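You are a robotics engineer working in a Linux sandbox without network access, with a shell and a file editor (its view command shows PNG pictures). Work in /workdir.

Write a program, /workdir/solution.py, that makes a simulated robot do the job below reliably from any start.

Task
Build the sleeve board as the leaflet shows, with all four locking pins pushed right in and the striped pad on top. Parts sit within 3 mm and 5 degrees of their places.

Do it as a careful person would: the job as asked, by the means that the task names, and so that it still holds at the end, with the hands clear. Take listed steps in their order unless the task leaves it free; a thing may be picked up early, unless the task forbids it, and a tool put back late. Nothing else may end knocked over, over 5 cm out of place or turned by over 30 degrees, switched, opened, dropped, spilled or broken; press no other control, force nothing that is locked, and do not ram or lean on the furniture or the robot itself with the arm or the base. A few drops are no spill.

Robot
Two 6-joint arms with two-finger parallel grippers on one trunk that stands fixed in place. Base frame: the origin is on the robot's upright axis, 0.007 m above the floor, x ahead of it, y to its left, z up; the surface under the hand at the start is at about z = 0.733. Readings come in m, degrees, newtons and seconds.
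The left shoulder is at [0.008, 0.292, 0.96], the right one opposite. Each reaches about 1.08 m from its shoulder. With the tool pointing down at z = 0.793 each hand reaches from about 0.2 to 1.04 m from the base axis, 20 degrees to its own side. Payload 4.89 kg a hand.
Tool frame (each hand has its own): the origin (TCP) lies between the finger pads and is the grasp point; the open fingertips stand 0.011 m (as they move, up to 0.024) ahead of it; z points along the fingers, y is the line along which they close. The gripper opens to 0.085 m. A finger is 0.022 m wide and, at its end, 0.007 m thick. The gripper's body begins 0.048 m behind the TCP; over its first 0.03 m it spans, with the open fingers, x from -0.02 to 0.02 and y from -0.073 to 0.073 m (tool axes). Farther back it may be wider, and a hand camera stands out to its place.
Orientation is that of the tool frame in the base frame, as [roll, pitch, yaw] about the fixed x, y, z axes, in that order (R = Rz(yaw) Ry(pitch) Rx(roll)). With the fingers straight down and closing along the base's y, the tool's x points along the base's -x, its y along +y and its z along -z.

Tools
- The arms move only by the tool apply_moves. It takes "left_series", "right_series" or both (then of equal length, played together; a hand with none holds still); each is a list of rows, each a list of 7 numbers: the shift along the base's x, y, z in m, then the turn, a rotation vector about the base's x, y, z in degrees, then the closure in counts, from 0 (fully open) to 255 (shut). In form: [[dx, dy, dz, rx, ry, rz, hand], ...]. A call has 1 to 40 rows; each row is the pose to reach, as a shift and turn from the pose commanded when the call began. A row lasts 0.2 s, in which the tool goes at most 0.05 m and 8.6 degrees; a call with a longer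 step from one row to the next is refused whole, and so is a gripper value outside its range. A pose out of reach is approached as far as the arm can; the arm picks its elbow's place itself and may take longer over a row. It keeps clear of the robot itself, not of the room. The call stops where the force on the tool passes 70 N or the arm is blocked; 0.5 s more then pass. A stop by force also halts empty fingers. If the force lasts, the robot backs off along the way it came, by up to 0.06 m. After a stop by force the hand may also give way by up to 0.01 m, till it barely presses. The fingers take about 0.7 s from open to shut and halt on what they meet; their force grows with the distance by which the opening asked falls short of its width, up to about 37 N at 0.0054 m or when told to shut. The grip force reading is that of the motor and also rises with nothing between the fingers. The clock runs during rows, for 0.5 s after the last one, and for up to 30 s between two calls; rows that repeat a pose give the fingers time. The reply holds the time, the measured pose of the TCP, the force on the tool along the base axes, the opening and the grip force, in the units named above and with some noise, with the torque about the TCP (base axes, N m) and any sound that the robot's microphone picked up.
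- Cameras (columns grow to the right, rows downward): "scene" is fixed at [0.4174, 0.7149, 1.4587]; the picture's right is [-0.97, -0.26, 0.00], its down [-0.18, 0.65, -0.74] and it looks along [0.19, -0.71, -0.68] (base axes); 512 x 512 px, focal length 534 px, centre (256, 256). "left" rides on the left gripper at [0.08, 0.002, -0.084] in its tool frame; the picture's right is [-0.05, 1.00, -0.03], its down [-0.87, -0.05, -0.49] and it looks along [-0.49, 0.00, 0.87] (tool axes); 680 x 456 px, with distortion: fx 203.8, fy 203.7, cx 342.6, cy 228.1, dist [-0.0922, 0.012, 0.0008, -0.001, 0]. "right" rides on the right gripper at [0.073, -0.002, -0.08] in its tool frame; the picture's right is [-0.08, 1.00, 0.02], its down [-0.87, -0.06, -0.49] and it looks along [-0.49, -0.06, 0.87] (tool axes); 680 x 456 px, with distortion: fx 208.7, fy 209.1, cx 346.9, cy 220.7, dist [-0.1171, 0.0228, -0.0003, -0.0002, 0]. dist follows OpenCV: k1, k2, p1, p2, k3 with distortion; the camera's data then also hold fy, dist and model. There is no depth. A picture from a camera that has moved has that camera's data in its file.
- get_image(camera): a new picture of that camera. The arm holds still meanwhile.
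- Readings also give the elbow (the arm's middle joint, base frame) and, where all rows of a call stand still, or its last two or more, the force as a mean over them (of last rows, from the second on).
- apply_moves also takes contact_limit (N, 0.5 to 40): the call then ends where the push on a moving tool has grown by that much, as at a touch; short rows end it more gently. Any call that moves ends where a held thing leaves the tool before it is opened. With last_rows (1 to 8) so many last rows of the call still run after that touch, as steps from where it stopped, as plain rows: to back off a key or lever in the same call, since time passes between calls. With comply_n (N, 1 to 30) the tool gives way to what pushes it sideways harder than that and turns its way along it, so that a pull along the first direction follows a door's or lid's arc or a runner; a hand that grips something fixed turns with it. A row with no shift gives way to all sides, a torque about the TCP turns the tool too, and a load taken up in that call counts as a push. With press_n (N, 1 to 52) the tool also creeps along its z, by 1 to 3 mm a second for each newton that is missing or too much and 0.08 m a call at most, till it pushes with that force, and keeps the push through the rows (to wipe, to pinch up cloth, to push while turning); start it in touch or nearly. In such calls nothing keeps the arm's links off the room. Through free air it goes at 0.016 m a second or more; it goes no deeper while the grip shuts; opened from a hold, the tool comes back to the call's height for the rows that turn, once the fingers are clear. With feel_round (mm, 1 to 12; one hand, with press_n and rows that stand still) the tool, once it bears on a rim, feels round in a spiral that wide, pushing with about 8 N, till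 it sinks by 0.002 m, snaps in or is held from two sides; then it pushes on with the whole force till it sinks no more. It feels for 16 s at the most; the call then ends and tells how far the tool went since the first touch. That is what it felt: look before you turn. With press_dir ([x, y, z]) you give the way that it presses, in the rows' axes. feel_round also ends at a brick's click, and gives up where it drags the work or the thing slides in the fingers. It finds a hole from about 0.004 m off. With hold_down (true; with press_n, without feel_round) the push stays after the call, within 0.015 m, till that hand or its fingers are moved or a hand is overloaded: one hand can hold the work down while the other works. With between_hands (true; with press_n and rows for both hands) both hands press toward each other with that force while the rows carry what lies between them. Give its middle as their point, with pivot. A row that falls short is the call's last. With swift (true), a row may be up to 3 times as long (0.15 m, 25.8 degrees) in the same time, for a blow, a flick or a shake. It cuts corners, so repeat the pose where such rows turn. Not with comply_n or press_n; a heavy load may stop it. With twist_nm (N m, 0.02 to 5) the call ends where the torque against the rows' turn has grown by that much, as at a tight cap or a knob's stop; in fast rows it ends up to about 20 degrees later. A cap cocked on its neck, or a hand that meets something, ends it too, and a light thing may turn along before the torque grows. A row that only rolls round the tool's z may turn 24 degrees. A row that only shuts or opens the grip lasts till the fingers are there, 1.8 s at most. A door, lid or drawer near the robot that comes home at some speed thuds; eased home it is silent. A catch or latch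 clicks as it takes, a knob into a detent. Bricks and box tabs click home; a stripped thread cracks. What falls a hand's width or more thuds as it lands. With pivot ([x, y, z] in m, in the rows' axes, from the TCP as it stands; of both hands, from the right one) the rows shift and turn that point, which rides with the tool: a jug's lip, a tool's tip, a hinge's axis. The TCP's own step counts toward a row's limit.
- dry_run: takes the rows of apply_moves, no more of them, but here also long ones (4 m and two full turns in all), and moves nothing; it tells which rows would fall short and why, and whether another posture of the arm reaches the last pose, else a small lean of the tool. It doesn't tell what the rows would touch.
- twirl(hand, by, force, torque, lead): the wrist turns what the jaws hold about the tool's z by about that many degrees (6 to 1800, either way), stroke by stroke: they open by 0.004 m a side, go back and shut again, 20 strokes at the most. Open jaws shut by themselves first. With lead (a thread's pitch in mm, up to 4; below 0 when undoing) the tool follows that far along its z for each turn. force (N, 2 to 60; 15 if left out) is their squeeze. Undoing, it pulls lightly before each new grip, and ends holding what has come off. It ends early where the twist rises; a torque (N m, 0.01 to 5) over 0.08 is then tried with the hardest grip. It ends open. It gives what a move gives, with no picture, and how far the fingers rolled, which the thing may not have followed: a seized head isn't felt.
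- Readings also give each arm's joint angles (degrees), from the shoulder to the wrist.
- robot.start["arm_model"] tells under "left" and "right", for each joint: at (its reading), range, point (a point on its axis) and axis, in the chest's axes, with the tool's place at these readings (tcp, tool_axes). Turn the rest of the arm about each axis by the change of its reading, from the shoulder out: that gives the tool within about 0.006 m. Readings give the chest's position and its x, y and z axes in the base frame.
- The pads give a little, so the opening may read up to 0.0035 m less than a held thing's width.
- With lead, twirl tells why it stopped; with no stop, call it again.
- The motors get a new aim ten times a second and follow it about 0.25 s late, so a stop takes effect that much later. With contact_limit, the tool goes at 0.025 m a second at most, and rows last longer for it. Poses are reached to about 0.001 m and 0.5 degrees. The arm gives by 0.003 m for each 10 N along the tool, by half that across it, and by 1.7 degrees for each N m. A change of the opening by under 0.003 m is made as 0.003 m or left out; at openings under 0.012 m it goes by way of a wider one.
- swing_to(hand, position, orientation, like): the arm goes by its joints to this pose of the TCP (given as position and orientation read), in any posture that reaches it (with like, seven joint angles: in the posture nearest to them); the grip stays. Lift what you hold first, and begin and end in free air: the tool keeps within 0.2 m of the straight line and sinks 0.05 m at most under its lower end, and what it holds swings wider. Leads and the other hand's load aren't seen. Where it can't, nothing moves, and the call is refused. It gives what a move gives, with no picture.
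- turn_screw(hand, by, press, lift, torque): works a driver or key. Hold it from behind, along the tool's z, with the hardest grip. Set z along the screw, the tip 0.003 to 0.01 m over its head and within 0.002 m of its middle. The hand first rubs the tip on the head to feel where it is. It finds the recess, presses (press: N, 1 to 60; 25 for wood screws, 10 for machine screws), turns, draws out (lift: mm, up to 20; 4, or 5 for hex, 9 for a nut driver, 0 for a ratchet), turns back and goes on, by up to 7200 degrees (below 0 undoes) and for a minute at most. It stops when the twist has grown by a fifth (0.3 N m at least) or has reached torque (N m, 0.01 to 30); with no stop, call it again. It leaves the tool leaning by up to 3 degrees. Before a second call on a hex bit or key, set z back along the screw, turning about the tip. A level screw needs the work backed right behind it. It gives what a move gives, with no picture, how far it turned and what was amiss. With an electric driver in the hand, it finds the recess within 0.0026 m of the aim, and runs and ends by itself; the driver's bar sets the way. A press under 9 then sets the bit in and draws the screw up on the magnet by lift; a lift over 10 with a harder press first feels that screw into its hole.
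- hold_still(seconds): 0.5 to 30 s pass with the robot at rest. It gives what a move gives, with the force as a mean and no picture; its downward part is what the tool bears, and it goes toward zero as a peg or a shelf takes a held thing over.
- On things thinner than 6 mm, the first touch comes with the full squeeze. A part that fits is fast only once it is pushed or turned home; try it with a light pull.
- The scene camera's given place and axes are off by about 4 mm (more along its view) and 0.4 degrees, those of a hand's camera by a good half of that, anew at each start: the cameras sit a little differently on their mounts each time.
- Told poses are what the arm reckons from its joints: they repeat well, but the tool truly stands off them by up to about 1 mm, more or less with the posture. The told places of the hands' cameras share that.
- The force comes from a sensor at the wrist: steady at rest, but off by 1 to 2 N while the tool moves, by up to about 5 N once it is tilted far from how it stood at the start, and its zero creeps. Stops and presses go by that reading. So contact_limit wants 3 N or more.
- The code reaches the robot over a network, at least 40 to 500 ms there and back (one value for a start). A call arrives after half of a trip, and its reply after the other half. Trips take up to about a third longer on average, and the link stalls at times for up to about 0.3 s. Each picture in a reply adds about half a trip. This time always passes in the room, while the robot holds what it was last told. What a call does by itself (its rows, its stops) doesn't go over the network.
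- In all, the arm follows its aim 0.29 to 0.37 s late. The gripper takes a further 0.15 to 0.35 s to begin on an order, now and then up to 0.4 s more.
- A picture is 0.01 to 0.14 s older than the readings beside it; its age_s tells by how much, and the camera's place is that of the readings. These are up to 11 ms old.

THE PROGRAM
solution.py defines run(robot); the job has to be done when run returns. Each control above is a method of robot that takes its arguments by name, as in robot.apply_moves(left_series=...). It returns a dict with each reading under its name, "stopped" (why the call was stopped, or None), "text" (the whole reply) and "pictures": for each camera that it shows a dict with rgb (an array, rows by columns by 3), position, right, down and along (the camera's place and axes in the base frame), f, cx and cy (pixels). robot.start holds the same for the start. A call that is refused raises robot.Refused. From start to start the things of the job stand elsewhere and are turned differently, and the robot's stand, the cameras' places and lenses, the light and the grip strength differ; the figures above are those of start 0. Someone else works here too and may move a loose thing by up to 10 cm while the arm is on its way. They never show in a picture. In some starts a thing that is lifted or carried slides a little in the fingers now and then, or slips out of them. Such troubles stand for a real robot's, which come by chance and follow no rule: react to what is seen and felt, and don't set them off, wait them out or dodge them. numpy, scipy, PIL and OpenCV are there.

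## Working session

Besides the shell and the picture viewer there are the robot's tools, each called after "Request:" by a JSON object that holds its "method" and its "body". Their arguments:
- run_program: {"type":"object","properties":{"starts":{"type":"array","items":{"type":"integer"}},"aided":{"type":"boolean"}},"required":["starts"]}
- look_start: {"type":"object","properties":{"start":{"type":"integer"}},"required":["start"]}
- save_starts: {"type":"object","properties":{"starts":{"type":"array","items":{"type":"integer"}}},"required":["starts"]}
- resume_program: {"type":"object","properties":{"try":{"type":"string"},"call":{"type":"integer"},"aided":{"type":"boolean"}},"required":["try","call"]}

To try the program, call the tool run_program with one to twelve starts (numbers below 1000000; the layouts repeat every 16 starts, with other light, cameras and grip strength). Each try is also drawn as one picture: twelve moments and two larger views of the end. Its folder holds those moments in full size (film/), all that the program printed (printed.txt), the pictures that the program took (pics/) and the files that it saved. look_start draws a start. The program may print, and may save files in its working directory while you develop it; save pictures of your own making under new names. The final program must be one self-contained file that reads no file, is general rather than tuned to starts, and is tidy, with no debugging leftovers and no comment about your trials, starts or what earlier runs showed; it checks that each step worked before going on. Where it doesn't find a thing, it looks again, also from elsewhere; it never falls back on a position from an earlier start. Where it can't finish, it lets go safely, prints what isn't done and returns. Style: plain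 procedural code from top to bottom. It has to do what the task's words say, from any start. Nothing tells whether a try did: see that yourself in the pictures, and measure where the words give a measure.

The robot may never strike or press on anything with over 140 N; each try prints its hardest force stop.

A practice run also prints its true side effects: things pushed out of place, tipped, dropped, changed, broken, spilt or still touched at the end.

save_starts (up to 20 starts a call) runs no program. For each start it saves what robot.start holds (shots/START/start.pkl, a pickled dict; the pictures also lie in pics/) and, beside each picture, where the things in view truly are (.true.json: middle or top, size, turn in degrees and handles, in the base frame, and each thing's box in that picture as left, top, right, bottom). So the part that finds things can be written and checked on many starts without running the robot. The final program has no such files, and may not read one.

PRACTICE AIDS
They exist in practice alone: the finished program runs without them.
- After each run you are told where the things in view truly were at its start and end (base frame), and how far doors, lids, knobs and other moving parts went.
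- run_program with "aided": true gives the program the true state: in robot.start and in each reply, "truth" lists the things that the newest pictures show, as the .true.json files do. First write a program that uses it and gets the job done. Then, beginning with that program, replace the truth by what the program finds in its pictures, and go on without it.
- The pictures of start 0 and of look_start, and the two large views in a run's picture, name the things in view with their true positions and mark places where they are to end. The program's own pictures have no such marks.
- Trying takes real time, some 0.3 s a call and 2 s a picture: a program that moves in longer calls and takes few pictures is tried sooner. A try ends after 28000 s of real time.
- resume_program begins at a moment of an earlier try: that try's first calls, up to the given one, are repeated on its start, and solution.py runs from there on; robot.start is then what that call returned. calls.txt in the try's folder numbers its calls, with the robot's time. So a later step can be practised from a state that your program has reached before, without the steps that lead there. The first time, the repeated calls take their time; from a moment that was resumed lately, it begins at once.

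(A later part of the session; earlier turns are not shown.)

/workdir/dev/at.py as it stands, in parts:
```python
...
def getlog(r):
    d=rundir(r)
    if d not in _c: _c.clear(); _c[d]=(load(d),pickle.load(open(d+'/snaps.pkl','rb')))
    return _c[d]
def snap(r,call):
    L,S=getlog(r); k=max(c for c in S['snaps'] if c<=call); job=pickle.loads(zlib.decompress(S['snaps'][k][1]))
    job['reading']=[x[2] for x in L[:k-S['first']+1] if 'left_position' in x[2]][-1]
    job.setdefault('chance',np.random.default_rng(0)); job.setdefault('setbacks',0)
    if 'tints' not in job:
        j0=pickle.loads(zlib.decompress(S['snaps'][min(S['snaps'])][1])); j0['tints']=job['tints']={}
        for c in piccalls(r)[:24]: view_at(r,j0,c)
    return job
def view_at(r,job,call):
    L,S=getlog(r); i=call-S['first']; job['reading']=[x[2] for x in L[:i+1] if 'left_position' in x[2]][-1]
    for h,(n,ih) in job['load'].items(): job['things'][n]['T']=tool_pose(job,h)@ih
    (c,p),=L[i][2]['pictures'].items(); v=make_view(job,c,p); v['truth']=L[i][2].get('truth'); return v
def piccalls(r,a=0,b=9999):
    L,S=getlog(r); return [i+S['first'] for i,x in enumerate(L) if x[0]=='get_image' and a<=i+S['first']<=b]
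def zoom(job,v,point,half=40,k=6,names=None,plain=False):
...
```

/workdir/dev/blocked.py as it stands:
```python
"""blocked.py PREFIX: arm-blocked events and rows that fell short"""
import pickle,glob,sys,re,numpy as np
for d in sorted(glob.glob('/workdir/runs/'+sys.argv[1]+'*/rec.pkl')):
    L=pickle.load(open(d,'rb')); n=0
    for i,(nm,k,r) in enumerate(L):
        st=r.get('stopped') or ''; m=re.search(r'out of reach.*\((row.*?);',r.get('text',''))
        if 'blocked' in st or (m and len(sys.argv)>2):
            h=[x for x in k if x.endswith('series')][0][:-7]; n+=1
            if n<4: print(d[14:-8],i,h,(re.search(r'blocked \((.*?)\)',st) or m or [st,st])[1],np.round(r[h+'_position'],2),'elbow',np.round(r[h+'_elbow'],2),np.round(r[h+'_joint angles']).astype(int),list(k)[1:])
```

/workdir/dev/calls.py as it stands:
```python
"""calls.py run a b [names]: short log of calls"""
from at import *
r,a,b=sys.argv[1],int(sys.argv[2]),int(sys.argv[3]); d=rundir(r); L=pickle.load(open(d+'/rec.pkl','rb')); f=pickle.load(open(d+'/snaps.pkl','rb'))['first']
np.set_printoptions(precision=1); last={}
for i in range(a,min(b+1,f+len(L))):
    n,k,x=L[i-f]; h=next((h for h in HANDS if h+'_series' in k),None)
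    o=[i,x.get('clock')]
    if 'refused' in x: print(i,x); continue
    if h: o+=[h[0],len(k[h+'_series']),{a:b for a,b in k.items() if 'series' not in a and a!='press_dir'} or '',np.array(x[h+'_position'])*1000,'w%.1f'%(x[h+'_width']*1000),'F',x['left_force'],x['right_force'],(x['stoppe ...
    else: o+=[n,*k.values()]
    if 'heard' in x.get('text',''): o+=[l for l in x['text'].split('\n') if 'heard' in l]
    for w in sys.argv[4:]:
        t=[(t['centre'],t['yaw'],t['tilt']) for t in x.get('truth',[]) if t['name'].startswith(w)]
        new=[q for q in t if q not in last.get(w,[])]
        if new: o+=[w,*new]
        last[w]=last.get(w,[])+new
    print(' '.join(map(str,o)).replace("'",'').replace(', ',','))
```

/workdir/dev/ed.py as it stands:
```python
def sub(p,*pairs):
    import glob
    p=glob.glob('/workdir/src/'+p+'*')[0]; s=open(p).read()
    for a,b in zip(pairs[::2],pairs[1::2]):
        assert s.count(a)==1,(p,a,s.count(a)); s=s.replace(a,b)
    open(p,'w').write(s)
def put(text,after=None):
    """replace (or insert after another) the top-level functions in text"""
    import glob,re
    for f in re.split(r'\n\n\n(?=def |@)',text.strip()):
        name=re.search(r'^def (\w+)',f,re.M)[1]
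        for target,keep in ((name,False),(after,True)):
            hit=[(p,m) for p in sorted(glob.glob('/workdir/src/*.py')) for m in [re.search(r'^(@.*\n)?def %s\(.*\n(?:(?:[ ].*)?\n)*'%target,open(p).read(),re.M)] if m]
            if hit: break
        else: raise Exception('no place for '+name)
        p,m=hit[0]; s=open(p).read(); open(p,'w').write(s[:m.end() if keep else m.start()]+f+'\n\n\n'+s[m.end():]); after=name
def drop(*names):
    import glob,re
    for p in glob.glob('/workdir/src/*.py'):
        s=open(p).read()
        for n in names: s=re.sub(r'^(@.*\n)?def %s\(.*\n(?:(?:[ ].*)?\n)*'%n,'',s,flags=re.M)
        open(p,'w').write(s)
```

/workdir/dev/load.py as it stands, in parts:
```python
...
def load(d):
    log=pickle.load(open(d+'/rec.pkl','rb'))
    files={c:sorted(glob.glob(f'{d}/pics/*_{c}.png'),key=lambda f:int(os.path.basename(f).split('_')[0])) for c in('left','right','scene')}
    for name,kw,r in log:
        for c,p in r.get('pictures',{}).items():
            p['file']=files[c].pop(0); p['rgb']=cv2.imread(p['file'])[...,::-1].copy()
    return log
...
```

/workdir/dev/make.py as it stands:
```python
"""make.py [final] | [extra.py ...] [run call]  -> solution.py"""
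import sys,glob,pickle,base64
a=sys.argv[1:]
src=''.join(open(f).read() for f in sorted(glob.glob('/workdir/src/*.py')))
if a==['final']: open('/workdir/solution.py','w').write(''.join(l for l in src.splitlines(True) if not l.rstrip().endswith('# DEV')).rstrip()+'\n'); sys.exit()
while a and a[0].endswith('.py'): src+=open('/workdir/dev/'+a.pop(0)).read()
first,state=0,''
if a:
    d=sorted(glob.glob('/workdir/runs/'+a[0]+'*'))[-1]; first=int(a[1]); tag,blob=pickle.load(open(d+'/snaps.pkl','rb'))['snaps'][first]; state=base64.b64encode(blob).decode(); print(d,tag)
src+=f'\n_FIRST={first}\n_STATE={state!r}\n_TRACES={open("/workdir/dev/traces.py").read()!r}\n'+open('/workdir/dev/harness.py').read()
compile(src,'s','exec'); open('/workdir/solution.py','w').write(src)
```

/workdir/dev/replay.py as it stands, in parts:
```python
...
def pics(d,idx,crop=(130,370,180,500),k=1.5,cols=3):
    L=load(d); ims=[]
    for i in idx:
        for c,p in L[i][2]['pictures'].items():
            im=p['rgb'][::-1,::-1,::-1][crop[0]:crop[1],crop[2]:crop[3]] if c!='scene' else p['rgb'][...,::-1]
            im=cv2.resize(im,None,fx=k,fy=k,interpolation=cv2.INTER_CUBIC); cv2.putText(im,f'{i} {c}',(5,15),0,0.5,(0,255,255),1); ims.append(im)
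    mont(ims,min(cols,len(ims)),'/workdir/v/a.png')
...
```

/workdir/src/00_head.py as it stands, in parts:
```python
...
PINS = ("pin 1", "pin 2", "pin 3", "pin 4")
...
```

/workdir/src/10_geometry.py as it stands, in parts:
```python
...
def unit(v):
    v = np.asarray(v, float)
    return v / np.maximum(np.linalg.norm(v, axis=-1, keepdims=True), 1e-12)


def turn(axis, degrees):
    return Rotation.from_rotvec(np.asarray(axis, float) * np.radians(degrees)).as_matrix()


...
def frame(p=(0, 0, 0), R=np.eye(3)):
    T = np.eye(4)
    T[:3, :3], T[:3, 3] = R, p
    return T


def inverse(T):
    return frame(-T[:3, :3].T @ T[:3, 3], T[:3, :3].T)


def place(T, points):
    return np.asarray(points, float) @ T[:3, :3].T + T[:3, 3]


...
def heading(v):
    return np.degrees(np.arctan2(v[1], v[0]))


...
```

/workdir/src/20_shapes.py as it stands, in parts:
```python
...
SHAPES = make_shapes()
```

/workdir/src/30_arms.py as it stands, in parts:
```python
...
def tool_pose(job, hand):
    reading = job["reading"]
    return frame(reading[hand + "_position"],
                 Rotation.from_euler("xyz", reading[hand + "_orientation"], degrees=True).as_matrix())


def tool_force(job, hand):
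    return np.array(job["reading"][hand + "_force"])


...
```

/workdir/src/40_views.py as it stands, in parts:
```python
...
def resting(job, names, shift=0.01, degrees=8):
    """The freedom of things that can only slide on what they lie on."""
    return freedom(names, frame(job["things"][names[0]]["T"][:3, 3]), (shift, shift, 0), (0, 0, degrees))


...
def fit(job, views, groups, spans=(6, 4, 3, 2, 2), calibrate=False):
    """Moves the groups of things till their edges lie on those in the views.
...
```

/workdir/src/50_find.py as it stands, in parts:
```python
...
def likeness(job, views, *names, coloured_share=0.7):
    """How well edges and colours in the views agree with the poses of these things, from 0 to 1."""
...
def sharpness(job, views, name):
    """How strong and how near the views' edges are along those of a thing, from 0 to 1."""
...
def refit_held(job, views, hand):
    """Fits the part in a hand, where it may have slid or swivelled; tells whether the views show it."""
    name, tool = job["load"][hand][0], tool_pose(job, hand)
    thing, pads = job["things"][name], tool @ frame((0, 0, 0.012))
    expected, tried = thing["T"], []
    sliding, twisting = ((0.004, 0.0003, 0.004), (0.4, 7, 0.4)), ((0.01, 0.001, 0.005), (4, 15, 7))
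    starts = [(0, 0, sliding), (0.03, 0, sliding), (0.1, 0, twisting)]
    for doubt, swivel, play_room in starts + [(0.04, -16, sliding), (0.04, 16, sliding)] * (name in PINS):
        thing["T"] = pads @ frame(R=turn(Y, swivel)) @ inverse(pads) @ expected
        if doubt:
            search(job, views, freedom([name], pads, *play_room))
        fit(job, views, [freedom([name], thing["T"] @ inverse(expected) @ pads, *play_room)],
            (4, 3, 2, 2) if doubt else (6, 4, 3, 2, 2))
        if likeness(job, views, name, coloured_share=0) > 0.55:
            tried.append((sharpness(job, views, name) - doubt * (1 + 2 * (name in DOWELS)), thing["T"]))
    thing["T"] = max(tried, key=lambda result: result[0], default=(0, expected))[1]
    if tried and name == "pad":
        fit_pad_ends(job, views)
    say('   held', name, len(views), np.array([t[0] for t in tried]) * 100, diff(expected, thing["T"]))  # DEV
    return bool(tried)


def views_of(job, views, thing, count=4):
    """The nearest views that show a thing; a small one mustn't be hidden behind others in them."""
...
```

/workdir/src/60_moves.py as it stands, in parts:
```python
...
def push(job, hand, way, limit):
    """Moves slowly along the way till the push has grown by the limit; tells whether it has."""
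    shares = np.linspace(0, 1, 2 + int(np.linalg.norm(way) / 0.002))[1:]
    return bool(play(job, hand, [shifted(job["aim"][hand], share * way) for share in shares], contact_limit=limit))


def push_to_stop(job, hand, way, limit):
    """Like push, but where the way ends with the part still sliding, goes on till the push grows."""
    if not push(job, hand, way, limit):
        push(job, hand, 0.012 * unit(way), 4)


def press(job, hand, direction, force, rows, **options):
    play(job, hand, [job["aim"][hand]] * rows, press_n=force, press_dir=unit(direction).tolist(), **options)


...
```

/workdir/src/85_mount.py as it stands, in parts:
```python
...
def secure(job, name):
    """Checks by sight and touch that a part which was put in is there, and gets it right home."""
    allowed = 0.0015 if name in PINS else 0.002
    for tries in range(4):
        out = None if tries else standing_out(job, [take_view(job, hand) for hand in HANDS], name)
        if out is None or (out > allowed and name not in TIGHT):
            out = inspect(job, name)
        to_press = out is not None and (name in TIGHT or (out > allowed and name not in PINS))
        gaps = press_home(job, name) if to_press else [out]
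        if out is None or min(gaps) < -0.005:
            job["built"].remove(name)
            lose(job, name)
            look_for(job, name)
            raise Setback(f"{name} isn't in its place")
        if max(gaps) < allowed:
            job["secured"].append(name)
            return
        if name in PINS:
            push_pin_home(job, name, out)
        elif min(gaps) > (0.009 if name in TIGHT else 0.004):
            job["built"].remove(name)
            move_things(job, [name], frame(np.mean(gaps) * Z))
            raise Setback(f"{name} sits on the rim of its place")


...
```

Request:
{"method": "run_program", "body": {"starts": [186,3000,163,161], "aided": true}}

```text
start 186: the program ran to its end; ended at 765 s after 279 calls; force stops 0; side effects: none; picture: runs/041_start186/film.png
truly, at the start (base frame, m): base board middle [0.397, 0.045, 0.761], turned -87.0 degrees; straight post middle [0.329, 0.41, 0.812], turned 118.0 degrees; knee post middle [0.619, 0.3, 0.807], turned -123.0 degrees; arm board middle [0.526, 0.045, 0.759], turned -90.0 degrees; locking pin middle [0.354, -0.209, 0.766], turned -84.0 degrees; locking pin middle [0.359, -0.26, 0.766], turned -84.0 degrees; locking pin middle [0.364, -0.311, 0.766], turned -84.0 degrees; locking pin middle [0.369, -0.362, 0.766], turned -84.0 degrees; dowel middle [0.461, -0.216, 0.762], turned 171.0 degrees; dowel middle [0.501, -0.262, 0.762], turned -70.0 degrees; striped pad middle [0.634, 0.018, 0.759], turned -96.0 degrees; post holder middle [0.516, 0.419, 0.762], turned -104.0 degrees; sleeve board leaflet middle [0.784, -0.093, 0.875], turned -92.0 degrees; pin rest middle [0.363, -0.285, 0.759], turned -84.0 degrees; masking tape middle [0.896, 0.515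, 0.762], turned -94.0 degrees; tape measure middle [0.838, -0.487, 0.781], turned -56.0 degrees
truly, at the end (base frame, m): base board middle [0.437, 0.038, 0.761], turned -91.0 degrees; straight post middle [0.441, 0.186, 0.816], turned -91.0 degrees; knee post middle [0.438, 0.062, 0.816], turned -91.0 degrees; arm board middle [0.438, 0.038, 0.87], turned -91.0 degrees; locking pin middle [0.415, 0.187, 0.762], turned -92.0 degrees; locking pin middle [0.413, 0.1, 0.762], turned -91.0 degrees; locking pin middle [0.431, 0.187, 0.87], turned -90.0 degrees; locking pin middle [0.431, 0.1, 0.869], turned -90.0 degrees; dowel middle [0.461, -0.216, 0.762], turned 171.0 degrees; dowel middle [0.501, -0.262, 0.762], turned -70.0 degrees; striped pad middle [0.634, 0.018, 0.759], turned -96.0 degrees; post holder middle [0.516, 0.419, 0.762], turned -104.0 degrees; pin rest middle [0.363, -0.285, 0.759], turned -84.0 degrees
not done, or not seen to be home: dowel 1, dowel 2, pad
real 782 s, cpu 162 s

start 3000: the program ran to its end; ended at 770 s after 281 calls; force stops 0; side effects: none; picture: runs/041_start3000/film.png
truly, at the start (base frame, m): base board middle [0.558, 0.073, 0.752], turned 83.0 degrees; straight post middle [0.895, 0.312, 0.803], turned -12.0 degrees; knee post middle [0.461, 0.341, 0.797], turned -123.0 degrees; arm board middle [0.71, 0.066, 0.75], turned -80.0 degrees; locking pin middle [0.638, -0.266, 0.757], turned -74.0 degrees; locking pin middle [0.652, -0.314, 0.757], turned -74.0 degrees; locking pin middle [0.666, -0.363, 0.757], turned -74.0 degrees; locking pin middle [0.68, -0.412, 0.757], turned -74.0 degrees; dowel middle [0.878, -0.274, 0.753], turned 170.0 degrees; dowel middle [0.558, -0.207,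 0.753], turned 121.0 degrees; striped pad middle [0.804, 0.056, 0.75], turned -87.0 degrees; pin rest middle [0.66, -0.339, 0.75], turned -74.0 degrees; post holder middle [0.647, 0.405, 0.753], turned 138.0 degrees
truly, at the end (base frame, m): base board middle [0.543, 0.074, 0.752], turned 82.0 degrees; straight post middle [0.523, -0.071, 0.806], turned -98.0 degrees; knee post middle [0.54, 0.05, 0.806], turned 82.0 degrees; arm board middle [0.543, 0.075, 0.86], turned 82.0 degrees; locking pin middle [0.532, -0.073, 0.86], turned 83.0 degrees; locking pin middle [0.543, 0.013, 0.86], turned 82.0 degrees; locking pin middle [0.563, 0.01, 0.753], turned 82.0 degrees; locking pin middle [0.548, -0.075, 0.753], turned 82.0 degrees; dowel middle [0.878, -0.274, 0.753], turned 170.0 degrees; dowel middle [0.558, -0.207, 0.753], turned 121.0 degrees; striped pad middle [0.804, 0.056, 0.75], turned -87.0 degrees; post holder middle [0.647, 0.405, 0.753], turned 138.0 degrees
not done, or not seen to be home: dowel 1, dowel 2, pad
real 714 s, cpu 156 s

start 163: the program ran to its end; ended at 932 s after 288 calls; force stops 0; side effects: none; picture: runs/041_start163/film.png
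truly, at the start (base frame, m): base board middle [0.687, -0.016, 0.752], turned -96.0 degrees; straight post middle [0.884, 0.296, 0.8], turned -71.0 degrees; knee post middle [0.565, 0.287, 0.756], turned 69.0 degrees; arm board middle [0.942, 0.052, 0.75], turned 91.0 degrees; locking pin middle [0.703, -0.318, 0.757], turned -77.0 degrees; locking pin middle [0.713, -0.364, 0.757], turned -77.0 degrees; locking pin middle [0.724, -0.41, 0.757], turned -77.0 degrees; locking pin middle [0.734, -0.457, 0.757], turned -77.0 degrees; dowel middle [1.008, -0.163, 0.753], turned 117.0 degrees; dowel middle [0.687, -0.233, 0.753], turned 150.0 degrees; striped pad middle [0.833, 0.017, 0.75], turned -88.0 degrees; pin rest middle [0.719, -0.387, 0.75], turned -77.0 degrees; post holder middle [0.715, 0.387, 0.753], turned -127.0 degrees
truly, at the end (base frame, m): base board middle [0.715, -0.023, 0.752], turned -100.0 degrees; straight post middle [0.739, 0.112, 0.803], turned -100.0 degrees; knee post middle [0.72, -0.001, 0.803], turned -99.0 degrees; arm board middle [0.716, -0.023, 0.853], turned -100.0 degrees; locking pin middle [0.716, 0.116, 0.753], turned -100.0 degrees; locking pin middle [0.73, 0.113, 0.853], turned -99.0 degrees; locking pin middle [0.702, 0.037, 0.753], turned -100.0 degrees; locking pin middle [0.718, 0.034, 0.852], turned -100.0 degrees; dowel middle [1.008, -0.163, 0.753], turned 117.0 degrees; dowel middle [0.687, -0.233, 0.753], turned 150.0 degrees; striped pad middle [0.833, 0.017, 0.75], turned -88.0 degrees
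not done, or not seen to be home: dowel 1, dowel 2, pad
real 822 s, cpu 195 s

start 161: the program ran to its end; ended at 729 s after 260 calls; force stops 0; side effects: none; picture: runs/041_start161/film.png
truly, at the start (base frame, m): base board middle [0.473, 0.058, 0.761], turned -106.0 degrees; straight post middle [0.452, 0.304, 0.809], turned -112.0 degrees; knee post middle [0.814, 0.333, 0.765], turned -107.0 degrees; arm board middle [0.682, 0.036, 0.759], turned -96.0 degrees; locking pin middle [0.412, -0.221, 0.766], turned -63.0 degrees; locking pin middle [0.433, -0.264, 0.766], turned -63.0 degrees; locking pin middle [0.455, -0.307, 0.766], turned -63.0 degrees; locking pin middle [0.477, -0.35, 0.766], turned -63.0 degrees; dowel middle [0.673, -0.302, 0.762], turned 60.0 degrees; dowel middle [0.618, -0.228, 0.762], turned 172.0 degrees; striped pad middle [0.614, 0.116, 0.759], turned -94.0 degrees; pin rest middle [0.445, -0.285, 0.759], turned -63.0 degrees; sleeve board leaflet middle [0.874, 0.004, 0.876], turned -99.0 degrees; tape measure middle [0.882, -0.463, 0.783], turned -131.0 degrees; post holder middle [0.581, 0.484, 0.762], turned -107.0 degrees
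truly, at the end (base frame, m): base board middle [0.495, 0.049, 0.761], turned -108.0 degrees; straight post middle [0.538, 0.182, 0.813], turned -108.0 degrees; knee post middle [0.502, 0.071, 0.813], turned -108.0 degrees; arm board middle [0.495, 0.049, 0.863], turned -108.0 degrees; locking pin middle [0.53, 0.185, 0.864], turned -107.0 degrees; locking pin middle [0.49, 0.112, 0.762], turned -108.0 degrees; locking pin middle [0.506, 0.106, 0.863], turned -109.0 degrees; locking pin middle [0.515, 0.19, 0.762], turned -108.0 degrees; dowel middle [0.673, -0.302, 0.762], turned 60.0 degrees; dowel middle [0.618, -0.228, 0.762], turned 172.0 degrees; striped pad middle [0.614, 0.116, 0.759], turned -94.0 degrees; pin rest middle [0.446, -0.285, 0.759], turned -64.0 degrees; post holder middle [0.581, 0.484, 0.762], turned -107.0 degrees
not done, or not seen to be home: dowel 1, dowel 2, pad
real 685 s, cpu 150 s
```

```bash
cd /workdir/dev; export OPENBLAS_NUM_THREADS=1; python3 make.py; ALL=1 python3 pins2.py '041*' 2>/dev/null | sed -E 's/[0-9]+:(-?[0-9.]+)/\1/g' | cut -c1-170; grep -h -E "pushed|SETB" ../runs/041*/trace.txt | cut -c1-100; python3 - <<'E'
from t1 import *
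for r in ('041_start186','041_start163'):
    L=pickle.load(open(f'/workdir/runs/{r}/rec.pkl','rb')); prev=None; print(r)
    for i,x in enumerate(L):
        post=next((t for t in x[2].get('truth') or [] if t['name']=='straight post'),None)
        if post and i>80:
            v=round(post['centre'][0]*1000)
            if prev is None or abs(v-prev)>2: print('%d:%d(t%d,%s)'%(i,v,post['tilt'],x[1].get('contact_limit',x[1].get('press_n',''))),end=' '); prev=v
    print()
E
```

```text
041_161 1 -0.2 <-0.5 -0.4 -0.4>
041_161 2 -0.2 <3.7 4.3 4.1> <2.3 3.9 4.0> brace pushed <0.1 0.1 0.2>
041_161 3 0.8 <-1.5 9.6 9.6> <1.2 8.8 8.9> brace pushed <0.6 0.6 0.5>
041_161 4 0.1 <0.2 25.5 25.6> <0.7 24.0 24.0> brace pushed <0.0 0.0 0.1>
041_163 1 -0.3 <-1.1 13.1 12.9> <-0.1 13.8 12.6> brace pushed <-1.2 -1.2 -0.1>
041_163 2 -0.4 <3.1 3.6 3.4> <2.5 3.6 3.7> brace pushed <-1.2 -1.2 -0.8>
041_163 3 0.2 <-0.7 11.6 11.6> <1.2 10.9 10.9> brace pushed <0.3 0.3 0.4>
041_163 4 0.7 <-1.6 24.9 24.8> <1.2 23.9 24.0> brace pushed <-0.0 -0.0 -0.0>
041_186 1 0.4 <-1.5 23.4 23.3> <0.5 22.7 22.7> brace pushed <0.1 0.1 0.1>
041_186 2 0.1 <-1.4 30.4 30.4> <0.6 30.2 30.2> brace pushed <-0.0 -0.0 0.1>
041_186 3 0.7 <1.3 9.1 9.1> <0.4 9.1 9.1> brace pushed <0.4 0.4 0.3>
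041_186 4 0.8 -50/-2! -49/0! -48/-1! -48/-1! brace -51/5 11/-1! <-0.1 -0.1 -0.1>
041_3000 1 0.7 <-1.3 24.1 23.9> <1.3 25.3 25.6> brace pushed <0.2 0.2 0.2>
041_3000 2 2.9 <1.4 1.5 1.4>
041_3000 3 -0.1 <-0.8 6.5 6.4> <1.4 6.3 6.3> brace pushed <-0.0 -0.0 0.0>
041_3000 4 1.0 <-1.1 13.3 13.1> <0.2 13.3 13.2> brace pushed <0.2 0.2 0.3>
149    pushed 8.186 [-1.4 -0.2  0.2] [0.8 0.6 0.5]
209    pushed 8.106 [-2.1 -0.1 -0.3] [0.3 0.8 2.6]
251    pushed 7.53 [-1.3  0.1 -0.2] [0.4 1.3 2.2]
128    pushed 9.216 [-2.3 -1.2 -0.1] [ 2.3 -1.5  0.2]
173    pushed 8.514 [-2.3 -1.   0. ] [ 3.2  0.5 -1.5]
235    pushed 8.383 [-2.5 -0.4  0. ] [ 2.8 -2.1  0.1]
278    pushed 8.591 [-2.3 -1.1  0.5] [ 2.2 -1.7 -0.8]
117    pushed 7.195 [-2.9  0.4 -0.5] [ 2.  -0.1 -1.4]
165    pushed 7.567 [-1.8 -0.7 -0.4] [ 2.   0.3 -1.1]
226    pushed 7.774 [-1.9 -0.4 -0.2] [ 2.7  0.5 -0.6]
111    pushed 5.858 [ 1.3 -0.2 -1.5] [-3.7  0.7  1.1]
223    pushed 5.961 [ 1.9  0.1 -2.5] [-3.7  1.   1.4]
271    pushed 5.418 [ 1.8  0.7 -1.5] [-3.6 -0.2  1.3]
041_start186
81:388(t0,8) 91:393(t0,9) 116:402(t0,40) 143:407(t0,12) 164:415(t0,40) 205:419(t0,9) 225:428(t0,40) 248:432(t0,9) 250:435(t0,15) 271:438(t0,40) 275:441(t0,) 
041_start163
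81:700(t0,) 127:708(t1,40) 172:718(t1,40) 234:726(t0,40) 277:736(t1,40) 280:739(t0,) 
```

```bash
cd /workdir/dev; export OPENBLAS_NUM_THREADS=1; python3 calls.py 041_start186 115 119 | cut -c1-150; python3 calls.py 041_start186 270 274 | cut -c1-150; python3 - <<'E'
from ed import *
put('''
def push_to_stop(job, hand, way, limit):
    """Like push, but where the way ends first, goes on in short steps till the push grows with them."""
    stopped = push(job, hand, way, limit)
    for _ in range(4):
        if not stopped:
            before = tool_force(job, hand)
            stopped = push(job, hand, 0.003 * unit(way), 12) or (before - tool_force(job, hand)) @ unit(way) > 2.5
''')
sub('85','''    allowed = 0.0015 if name in PINS else 0.002
    for tries in range(4):
''','''    for tries in range(4):
        allowed = 0.0012 if name in PINS and not tries else 0.002
''')
E
python3 make.py
```

```text
115 317.8 l 3  [459.6 197.1 781.6] w13.5 F [-0.8,-0.5,-0.1] [-1.0,-0.4,-0.3] 
116 323.5 r 25 {contact_limit: 40} [319.6 192.7 779.4] w0.0 F [18.1,-0.6,-3.5] [-21.7,-0.2,1.0] 
117 324.8 r 6 {contact_limit: 4} [320.5 192.8 779.5] w0.0 F [2.0,-0.1,-1.4] [-2.9,0.4,-0.5] stopped in row 3 (righ
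118 327.1 r 5  [267.5 189.5 818.7] w45.2 F [-0.6,-0.4,-0.5] [-0.5,0.2,-1.1] 
119 328.6 l 4  [473.  197.3 812.9] w13.5 F [-1.1,-0.4,-1.0] [-0.4,0.3,-0.9] 
270 739.7 r 3  [477.7  90.2 886.3] w13.9 F [-5.1,0.6,0.6] [6.4,0.6,1.2] 
271 747.2 l 34 {contact_limit: 40} [392.6  99.5 888.3] w15.5 F [-25.5,-1.1,5.2] [22.8,1.3,-2.9] 
272 748.5 l 6 {contact_limit: 4} [394.   99.9 887.3] w15.5 F [0.7,-1.3,-2.5] [0.3,-0.3,-0.5] stopped in row 3 (left
273 749.8 l 1  [393.7 100.  888.3] w29.0 F [0.8,-0.7,-0.1] [0.2,-0.4,-0.8] 
274 751.3 l 4  [383.8 100.7 932.2] w45.2 F [1.0,-0.1,-0.6] [0.3,-0.5,-0.3] 
```

Request:
{"method": "run_program", "body": {"starts": [186,11,163,3008], "aided": true}}

```text
start 186: the program ran to its end; ended at 761 s after 293 calls; force stops 0; side effects: none; picture: runs/042_start186/film.png
truly, at the start (base frame, m): base board middle [0.397, 0.045, 0.761], turned -87.0 degrees; straight post middle [0.329, 0.41, 0.812], turned 118.0 degrees; knee post middle [0.619, 0.3, 0.807], turned -123.0 degrees; arm board middle [0.526, 0.045, 0.759], turned -90.0 degrees; locking pin middle [0.354, -0.209, 0.766], turned -84.0 degrees; locking pin middle [0.359, -0.26, 0.766], turned -84.0 degrees; locking pin middle [0.364, -0.311, 0.766], turned -84.0 degrees; locking pin middle [0.369, -0.362, 0.766], turned -84.0 degrees; dowel middle [0.461, -0.216, 0.762], turned 171.0 degrees; dowel middle [0.501, -0.262, 0.762], turned -70.0 degrees; striped pad middle [0.634, 0.018, 0.759], turned -96.0 degrees; post holder middle [0.516, 0.419, 0.762], turned -104.0 degrees; sleeve board leaflet middle [0.784, -0.093, 0.875], turned -92.0 degrees; pin rest middle [0.363, -0.285, 0.759], turned -84.0 degrees; masking tape middle [0.896, 0.515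, 0.762], turned -94.0 degrees; tape measure middle [0.838, -0.487, 0.781], turned -56.0 degrees
truly, at the end (base frame, m): base board middle [0.406, 0.043, 0.761], turned -89.0 degrees; knee post middle [0.406, 0.068, 0.816], turned -90.0 degrees; arm board middle [0.406, 0.044, 0.87], turned -90.0 degrees; locking pin middle [0.38, 0.104, 0.762], turned -88.0 degrees; locking pin middle [0.379, 0.192, 0.763], turned -89.0 degrees; locking pin middle [0.395, 0.193, 0.869], turned -89.0 degrees; locking pin middle [0.398, 0.105, 0.869], turned -89.0 degrees; striped pad middle [0.405, 0.044, 0.89], turned -90.0 degrees; post holder middle [0.516, 0.419, 0.762], turned -104.0 degrees; pin rest middle [0.364, -0.285, 0.759], turned -87.0 degrees
the sleeve board is built
real 865 s, cpu 159 s

start 11: the program ran to its end; ended at 1238 s after 429 calls; force stops 0; side effects: none; picture: runs/042_start11/film.png
truly, at the start (base frame, m): base board middle [0.541, -0.083, 0.755], turned -97.0 degrees; straight post middle [0.549, 0.28, 0.806], turned -48.0 degrees; knee post middle [0.773, 0.333, 0.809], turned -63.0 degrees; arm board middle [0.672, -0.12, 0.754], turned -114.0 degrees; locking pin middle [0.502, -0.334, 0.761], turned -98.0 degrees; locking pin middle [0.495, -0.384, 0.761], turned -98.0 degrees; locking pin middle [0.489, -0.434, 0.761], turned -98.0 degrees; locking pin middle [0.482, -0.483, 0.761], turned -98.0 degrees; dowel middle [0.644, -0.382, 0.757], turned 164.0 degrees; dowel middle [0.685, -0.367, 0.757], turned -47.0 degrees; striped pad middle [0.77, -0.137, 0.754], turned -110.0 degrees; pin rest middle [0.493, -0.409, 0.754], turned -98.0 degrees; post holder middle [0.822, 0.235, 0.756], turned -56.0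 degrees
truly, at the end (base frame, m): base board middle [0.559, -0.09, 0.755], turned -96.0 degrees; straight post middle [0.574, 0.054, 0.809], turned 84.0 degrees; knee post middle [0.561, -0.066, 0.809], turned -97.0 degrees; arm board middle [0.559, -0.09, 0.862], turned -96.0 degrees; locking pin middle [0.549, 0.057, 0.757], turned -96.0 degrees; locking pin middle [0.565, 0.055, 0.862], turned -96.0 degrees; locking pin middle [0.558, -0.03, 0.861], turned -96.0 degrees; locking pin middle [0.54, -0.028, 0.757], turned -96.0 degrees; striped pad middle [0.558, -0.09, 0.882], turned -96.0 degrees; pin rest middle [0.493, -0.41, 0.754], turned -100.0 degrees
post doesn't lie in the fingers as it should
post met something before its place
the sleeve board is built
real 1252 s, cpu 222 s

start 163: the program ran to its end; ended at 888 s after 313 calls; force stops 0; side effects: none; picture: runs/042_start163/film.png
truly, at the start (base frame, m): base board middle [0.687, -0.016, 0.752], turned -96.0 degrees; straight post middle [0.884, 0.296, 0.8], turned -71.0 degrees; knee post middle [0.565, 0.287, 0.756], turned 69.0 degrees; arm board middle [0.942, 0.052, 0.75], turned 91.0 degrees; locking pin middle [0.703, -0.318, 0.757], turned -77.0 degrees; locking pin middle [0.713, -0.364, 0.757], turned -77.0 degrees; locking pin middle [0.724, -0.41, 0.757], turned -77.0 degrees; locking pin middle [0.734, -0.457, 0.757], turned -77.0 degrees; dowel middle [1.008, -0.163, 0.753], turned 117.0 degrees; dowel middle [0.687, -0.233, 0.753], turned 150.0 degrees; striped pad middle [0.833, 0.017, 0.75], turned -88.0 degrees; pin rest middle [0.719, -0.387, 0.75], turned -77.0 degrees; post holder middle [0.715, 0.387, 0.753], turned -127.0 degrees
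truly, at the end (base frame, m): base board middle [0.689, -0.016, 0.752], turned -95.0 degrees; straight post middle [0.701, 0.121, 0.803], turned -96.0 degrees; knee post middle [0.691, 0.007, 0.803], turned -95.0 degrees; arm board middle [0.689, -0.016, 0.853], turned -95.0 degrees; locking pin middle [0.677, 0.122, 0.754], turned -95.0 degrees; locking pin middle [0.693, 0.121, 0.853], turned -95.0 degrees; locking pin middle [0.687, 0.041, 0.852], turned -95.0 degrees; locking pin middle [0.671, 0.042, 0.753], turned -95.0 degrees; striped pad middle [0.688, -0.016, 0.871], turned -95.0 degrees
the sleeve board is built
real 918 s, cpu 181 s

start 3008: the program ran to its end; ended at 631 s after 262 calls; force stops 0; side effects: none; picture: runs/042_start3008/film.png
truly, at the start (base frame, m): base board middle [0.633, -0.068, 0.745], turned -87.0 degrees; straight post middle [0.519, 0.053, 0.799], turned 129.0 degrees; knee post middle [0.564, 0.291, 0.793], turned -90.0 degrees; arm board middle [0.751, -0.066, 0.743], turned -93.0 degrees; locking pin middle [0.745, -0.351, 0.751], turned -99.0 degrees; locking pin middle [0.736, -0.403, 0.751], turned -99.0 degrees; locking pin middle [0.728, -0.456, 0.751], turned -99.0 degrees; locking pin middle [0.72, -0.509, 0.751], turned -99.0 degrees; dowel middle [0.54, -0.095, 0.747], turned 176.0 degrees; dowel middle [0.497, -0.272, 0.747], turned 139.0 degrees; striped pad middle [0.863, -0.101, 0.743], turned -87.0 degrees; pin rest middle [0.733, -0.43, 0.743], turned -99.0 degrees; post holder middle [0.764, 0.281, 0.746], turned -97.0 degrees
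truly, at the end (base frame, m): base board middle [0.633, -0.067, 0.745], turned -87.0 degrees; straight post middle [0.625, 0.087, 0.803], turned 93.0 degrees; knee post middle [0.632, -0.042, 0.803], turned -87.0 degrees; arm board middle [0.633, -0.067, 0.859], turned -87.0 degrees; locking pin middle [0.598, 0.086, 0.747], turned -87.0 degrees; locking pin middle [0.615, 0.087, 0.859], turned -87.0 degrees; locking pin middle [0.622, -0.004, 0.858], turned -87.0 degrees; locking pin middle [0.603, -0.005, 0.747], turned -87.0 degrees; striped pad middle [0.632, -0.067, 0.88], turned -87.0 degrees
the sleeve board is built
real 735 s, cpu 153 s
```

```bash
cd /workdir/dev; export OPENBLAS_NUM_THREADS=1; python3 blocked.py 042; python3 pins2.py '042*' 2>/dev/null | sed -E 's/[0-9]+:(-?[0-9.]+)/\1/g' | cut -c1-190; sed -n '1,/secure post ->/p' ../runs/042_start11/trace.txt | cut -c1-130
```

```text
042_11 1 -0.9 -51/-4! -48/-3! -44/-2! -9/-2! <-0.5 24.9 23.7> <1.7 25.2 25.2> brace pushed <-0.7 -0.4 -0.1>
042_11 2 0.1 -53/-3! -49/-3! -48/-3! brace -50/3 -6/2! <-1.3 28.1 28.2> <-0.8 29.1 29.1> brace pushed <-1.3 -1.3 -0.2>
042_11 3 0.6 -32/-4! -31/-3! -28/-5! brace -30/4 10/30 4/10 <-0.1 -0.1 -0.1>
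042_11 4 0.5 -56/-2! -52/3 -49/-3! -48/-3! brace -50/4 11/31 4/11 <0.4 0.4 0.4>
042_163 1 -0.0 -14/5 -14/5 -14/4 brace -12/3 10/29 4/11 <-0.5 -0.5 -0.5>
042_163 3 0.3 -26/-3! 0/1! <0.3 0.4 0.3>
042_163 4 0.1 -48/-3! -0/2! <0.4 0.4 0.5>
042_186 1 -1.1 -57/-2! -52/4 1/-2! <-1.6 -0.9 -0.9>
042_186 2 -0.1 -51/-3! -47/-4! 8/18 <0.5 0.5 1.0>
042_186 3 0.7 -51/-0! 7/0! <-0.0 0.0 0.2>
042_186 4 -0.2 -53/-3! -51/-4! -49/-3! brace -52/6 11/30 6/10 <0.0 0.0 0.0>
41 0.744 0.9997 {'left': array([-0.3,  0.8,  9.1,  4.5,  3.2,  6.2]), 'right': array([-0.7,  0.2,  3.2,  2.7, -0.4,  2. ])} missin
41 >> mount post
41   plan left [-0. -0. -1.]
43    refit post 1 [np.float64(0.8), np.float64(0.77)] [-0.3  0.4 -0. ] [ 0.   0.  -0.5]
46    width 0.03199 0.0319 [-0.1  0.5  0.9]
51    held post 2 [] [0. 0. 0.] [0. 0. 0.]
51 SETBACK post doesn't lie in the fingers as it should
56 >> mount post
62    refit base 3 [np.float64(0.96)] [-0.9 -0.9  0. ] [-0.   0.   0.3]
62    found post 3 [558.7 228.3 806. ] [ 0.   0.  57.3]
62   plan left [-0. -0. -1.]
64    refit post 1 [np.float64(0.79), np.float64(0.74)] [ 0.4 -0.2 -0. ] [-0.  -0.  -0.1]
67    width 0.03199 0.0319 [0.4 0.  0.6]
72    held post 2 [] [0. 0. 0.] [0. 0. 0.]
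72    refit base 2 [np.float64(0.94)] [-0.1 -0.2  0. ] [ 0. -0. -0.]
72    ERR post [-0.3  1.9 23.3] 83 0
73 SETBACK post met something before its place
78 >> mount post
84    refit base 3 [np.float64(0.97)] [0.  0.2 0. ] [ 0. -0. -0.]
84    found post 3 [620.3 228.7 806. ] [-0.  -0.  57.3]
84   plan left [ 0. -0. -1.]
86    refit post 1 [np.float64(0.85), np.float64(0.79)] [ 1. -0. -0.] [ 0.  0. -0.]
89    width 0.03199 0.0319 [0.4 0.1 1. ]
94    held post 2 [58.2 82.  75.2] [-0.4  0.1 -7.7] [ 0.1 -0.5  0.2]
94    refit base 2 [np.float64(0.95)] [ 0.2 -0.1  0. ] [-0. -0.  0.]
95    at [ 0.3 -0.2 24.2] F [-0.5  0.  -1.2] ['contact_limit'] 
96    at [ 0.7  1.1 -0.2] F [0.1 0.9 1.2] ['contact_limit'] the force on the tool changed by as much
98    mount post -> None
98 >> secure post
100    refit base 2 [np.float64(0.91)] [ 0.  -0.2 -0. ] [ 0. -0. -0.]
100    out post [82.3 -0.1 72.5 -0.1 71.5  0. ]
100    secure post -> None
```

```bash
cd /workdir/dev; export OPENBLAS_NUM_THREADS=1; python3 - <<'E'
from ed import *
sub('50','''    starts = [(0, 0, sliding), (0.03, 0, sliding), (0.1, 0, twisting)]
    for doubt, swivel, play_room in starts + [(0.04, -16, sliding), (0.04, 16, sliding)] * (name in PINS):
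        thing["T"] = pads @ frame(R=turn(Y, swivel)) @ inverse(pads) @ expected
''','''    slips = [(0, frame(), sliding), (0.03, frame(), sliding), (0.1, frame(), twisting)]
    if name in PINS:
        slips += [(0.04, frame(R=turn(Y, swivel)), sliding) for swivel in (-16, 16)]
    elif name in ("post", "knee"):
        slips += [(0.06, frame((0, 0, sag)), sliding) for sag in (0.012, 0.022)]
    for doubt, slip, play_room in slips:
        thing["T"] = pads @ slip @ inverse(pads) @ expected
''')
E
cat > held.py <<'E'
from at import *
def case(r,snapcall,name,gripcall,pics,truthname):
    job=snap(r,snapcall); L,S=getlog(r)
    h=[k for k in L[gripcall][1] if 'series' in k][0].split('_')[0]; job['reading']=L[gripcall][2]
    job['load'][h]=(name,inverse(tool_pose(job,h))@job['things'][name]['T'])
    views=[view_at(r,job,c) for c in pics]; ok=refit_held(job,views,h)
    t=[t for x in L[:pics[-1]+1] for t in x[2].get('truth',[]) if t['name']==truthname][-1]; th=job['things'][name]; c=SHAPES[th['kind']]['corners']
    print(r,ok,(place(th['T'],(c.min(0)+c.max(0))/2*job['scale'])-t['centre'])*1000,t['tilt'])
case('039_start3007',41,'post',46,(51,52),'straight post')
case('039_start3015',57,'knee',62,(68,69),'knee post')
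case('042_start11',41,'post',46,(50,51),'straight post')
case('040_start3022',274,'pad',279,(284,285),'striped pad')
E
python3 held.py; python3 calls.py 040_start3022 279 284 "striped pad" | cut -c1-190
```

```text
   held post 2 [71.32 70.63] [ -0.35  -0.55 -19.82] [-0.39 -0.29  0.35]
039_start3007 True [-0.3   0.38 -0.85] 0
   held knee 2 [76.87 77.33] [  2.54   0.12 -23.07] [ 0.26  2.21 -0.51]
039_start3015 True [ 1.35 -0.31  0.45] 2
   held post 2 [78.95 78.75] [ -0.18   0.79 -23.03] [ 1.   -0.16 -0.37]
042_start11 True [ 0.37 -1.61 -0.01] 1
   held pad 2 [58.37] [-0.29 -0.7  -0.63] [ 0.35  5.36 -0.96]
040_start3022 True [ 0.49 -6.52 -1.01] 0
279 792.4 r 1  [890.3 -46.7 769.9] w52.8 F [-0.5,-0.6,0.5] [-0.3,0.1,-0.4]  striped pad ([0.89,-0.043,0.756],-86.0,0)
280 794.6 r 4 {contact_limit: 8} [890.5 -46.8 799.6] w52.8 F [-0.6,-0.8,0.0] [-0.1,-0.2,-2.2]  striped pad ([0.89,-0.043,0.786],-86.0,0)
281 805.6 r 40  [ 742.3  -56.5 1020.8] w52.8 F [-0.5,-0.7,0.3] [0.4,-0.2,-1.8]  striped pad ([0.745,-0.056,1.007],-170.0,0)
282 814.4 r 40  [671.3 -17.1 930.3] w52.8 F [0.2,0.1,0.0] [-0.1,-0.4,-1.4]  striped pad ([0.671,-0.02,0.917],97.0,0)
283 819.3 l 19  [ 761.4  138.1 1050.7] w84.8 F [-1.8,-1.5,0.5] [-0.1,-0.1,-1.3] 
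284 None get_image left striped pad ([0.67,-0.02,0.917],97.0,0)
```

```bash
cd /workdir/dev; export OPENBLAS_NUM_THREADS=1; cat > paddir.py <<'E'
from at import *
def survey_views(r):
    L,S=getlog(r); k=min(S['snaps']); job=snap(r,k); views=[view_at(r,job,c) for c in piccalls(r,0,k)]; return job,views,L
if __name__=='__main__':
  r=sys.argv[1]; job,views,L=survey_views(r); pad=job['things']['pad']; T0=pad['T']; close=views_of(job,views,pad,3); ims=[]
  for yaw in (0,180):
    pad['T']=T0@frame(R=turn(Z,yaw)); fit(job,close,[resting(job,['pad'])],(4,3,2))
    print(heading(pad['T'][:,0]),likeness(job,close,'pad'),sharpness(job,close,'pad'),likeness(job,views,'pad'),sharpness(job,views,'pad'))
    ims.append(np.hstack([zoom(job,v,pad['T'][:3,3],110,2,['pad']) for v in close]))
  cv2.imwrite('/tmp/pad.png',np.vstack(ims))
E
python3 paddir.py 040_start3022
```

```text
91.59885966580065 0.6951351351351351 0.7194990079952889 0.6610886708982496 0.7118060206246035
-86.79197586567972 0.5898760330578512 0.689944672840761 0.5942748091603054 0.6839752298106387
```

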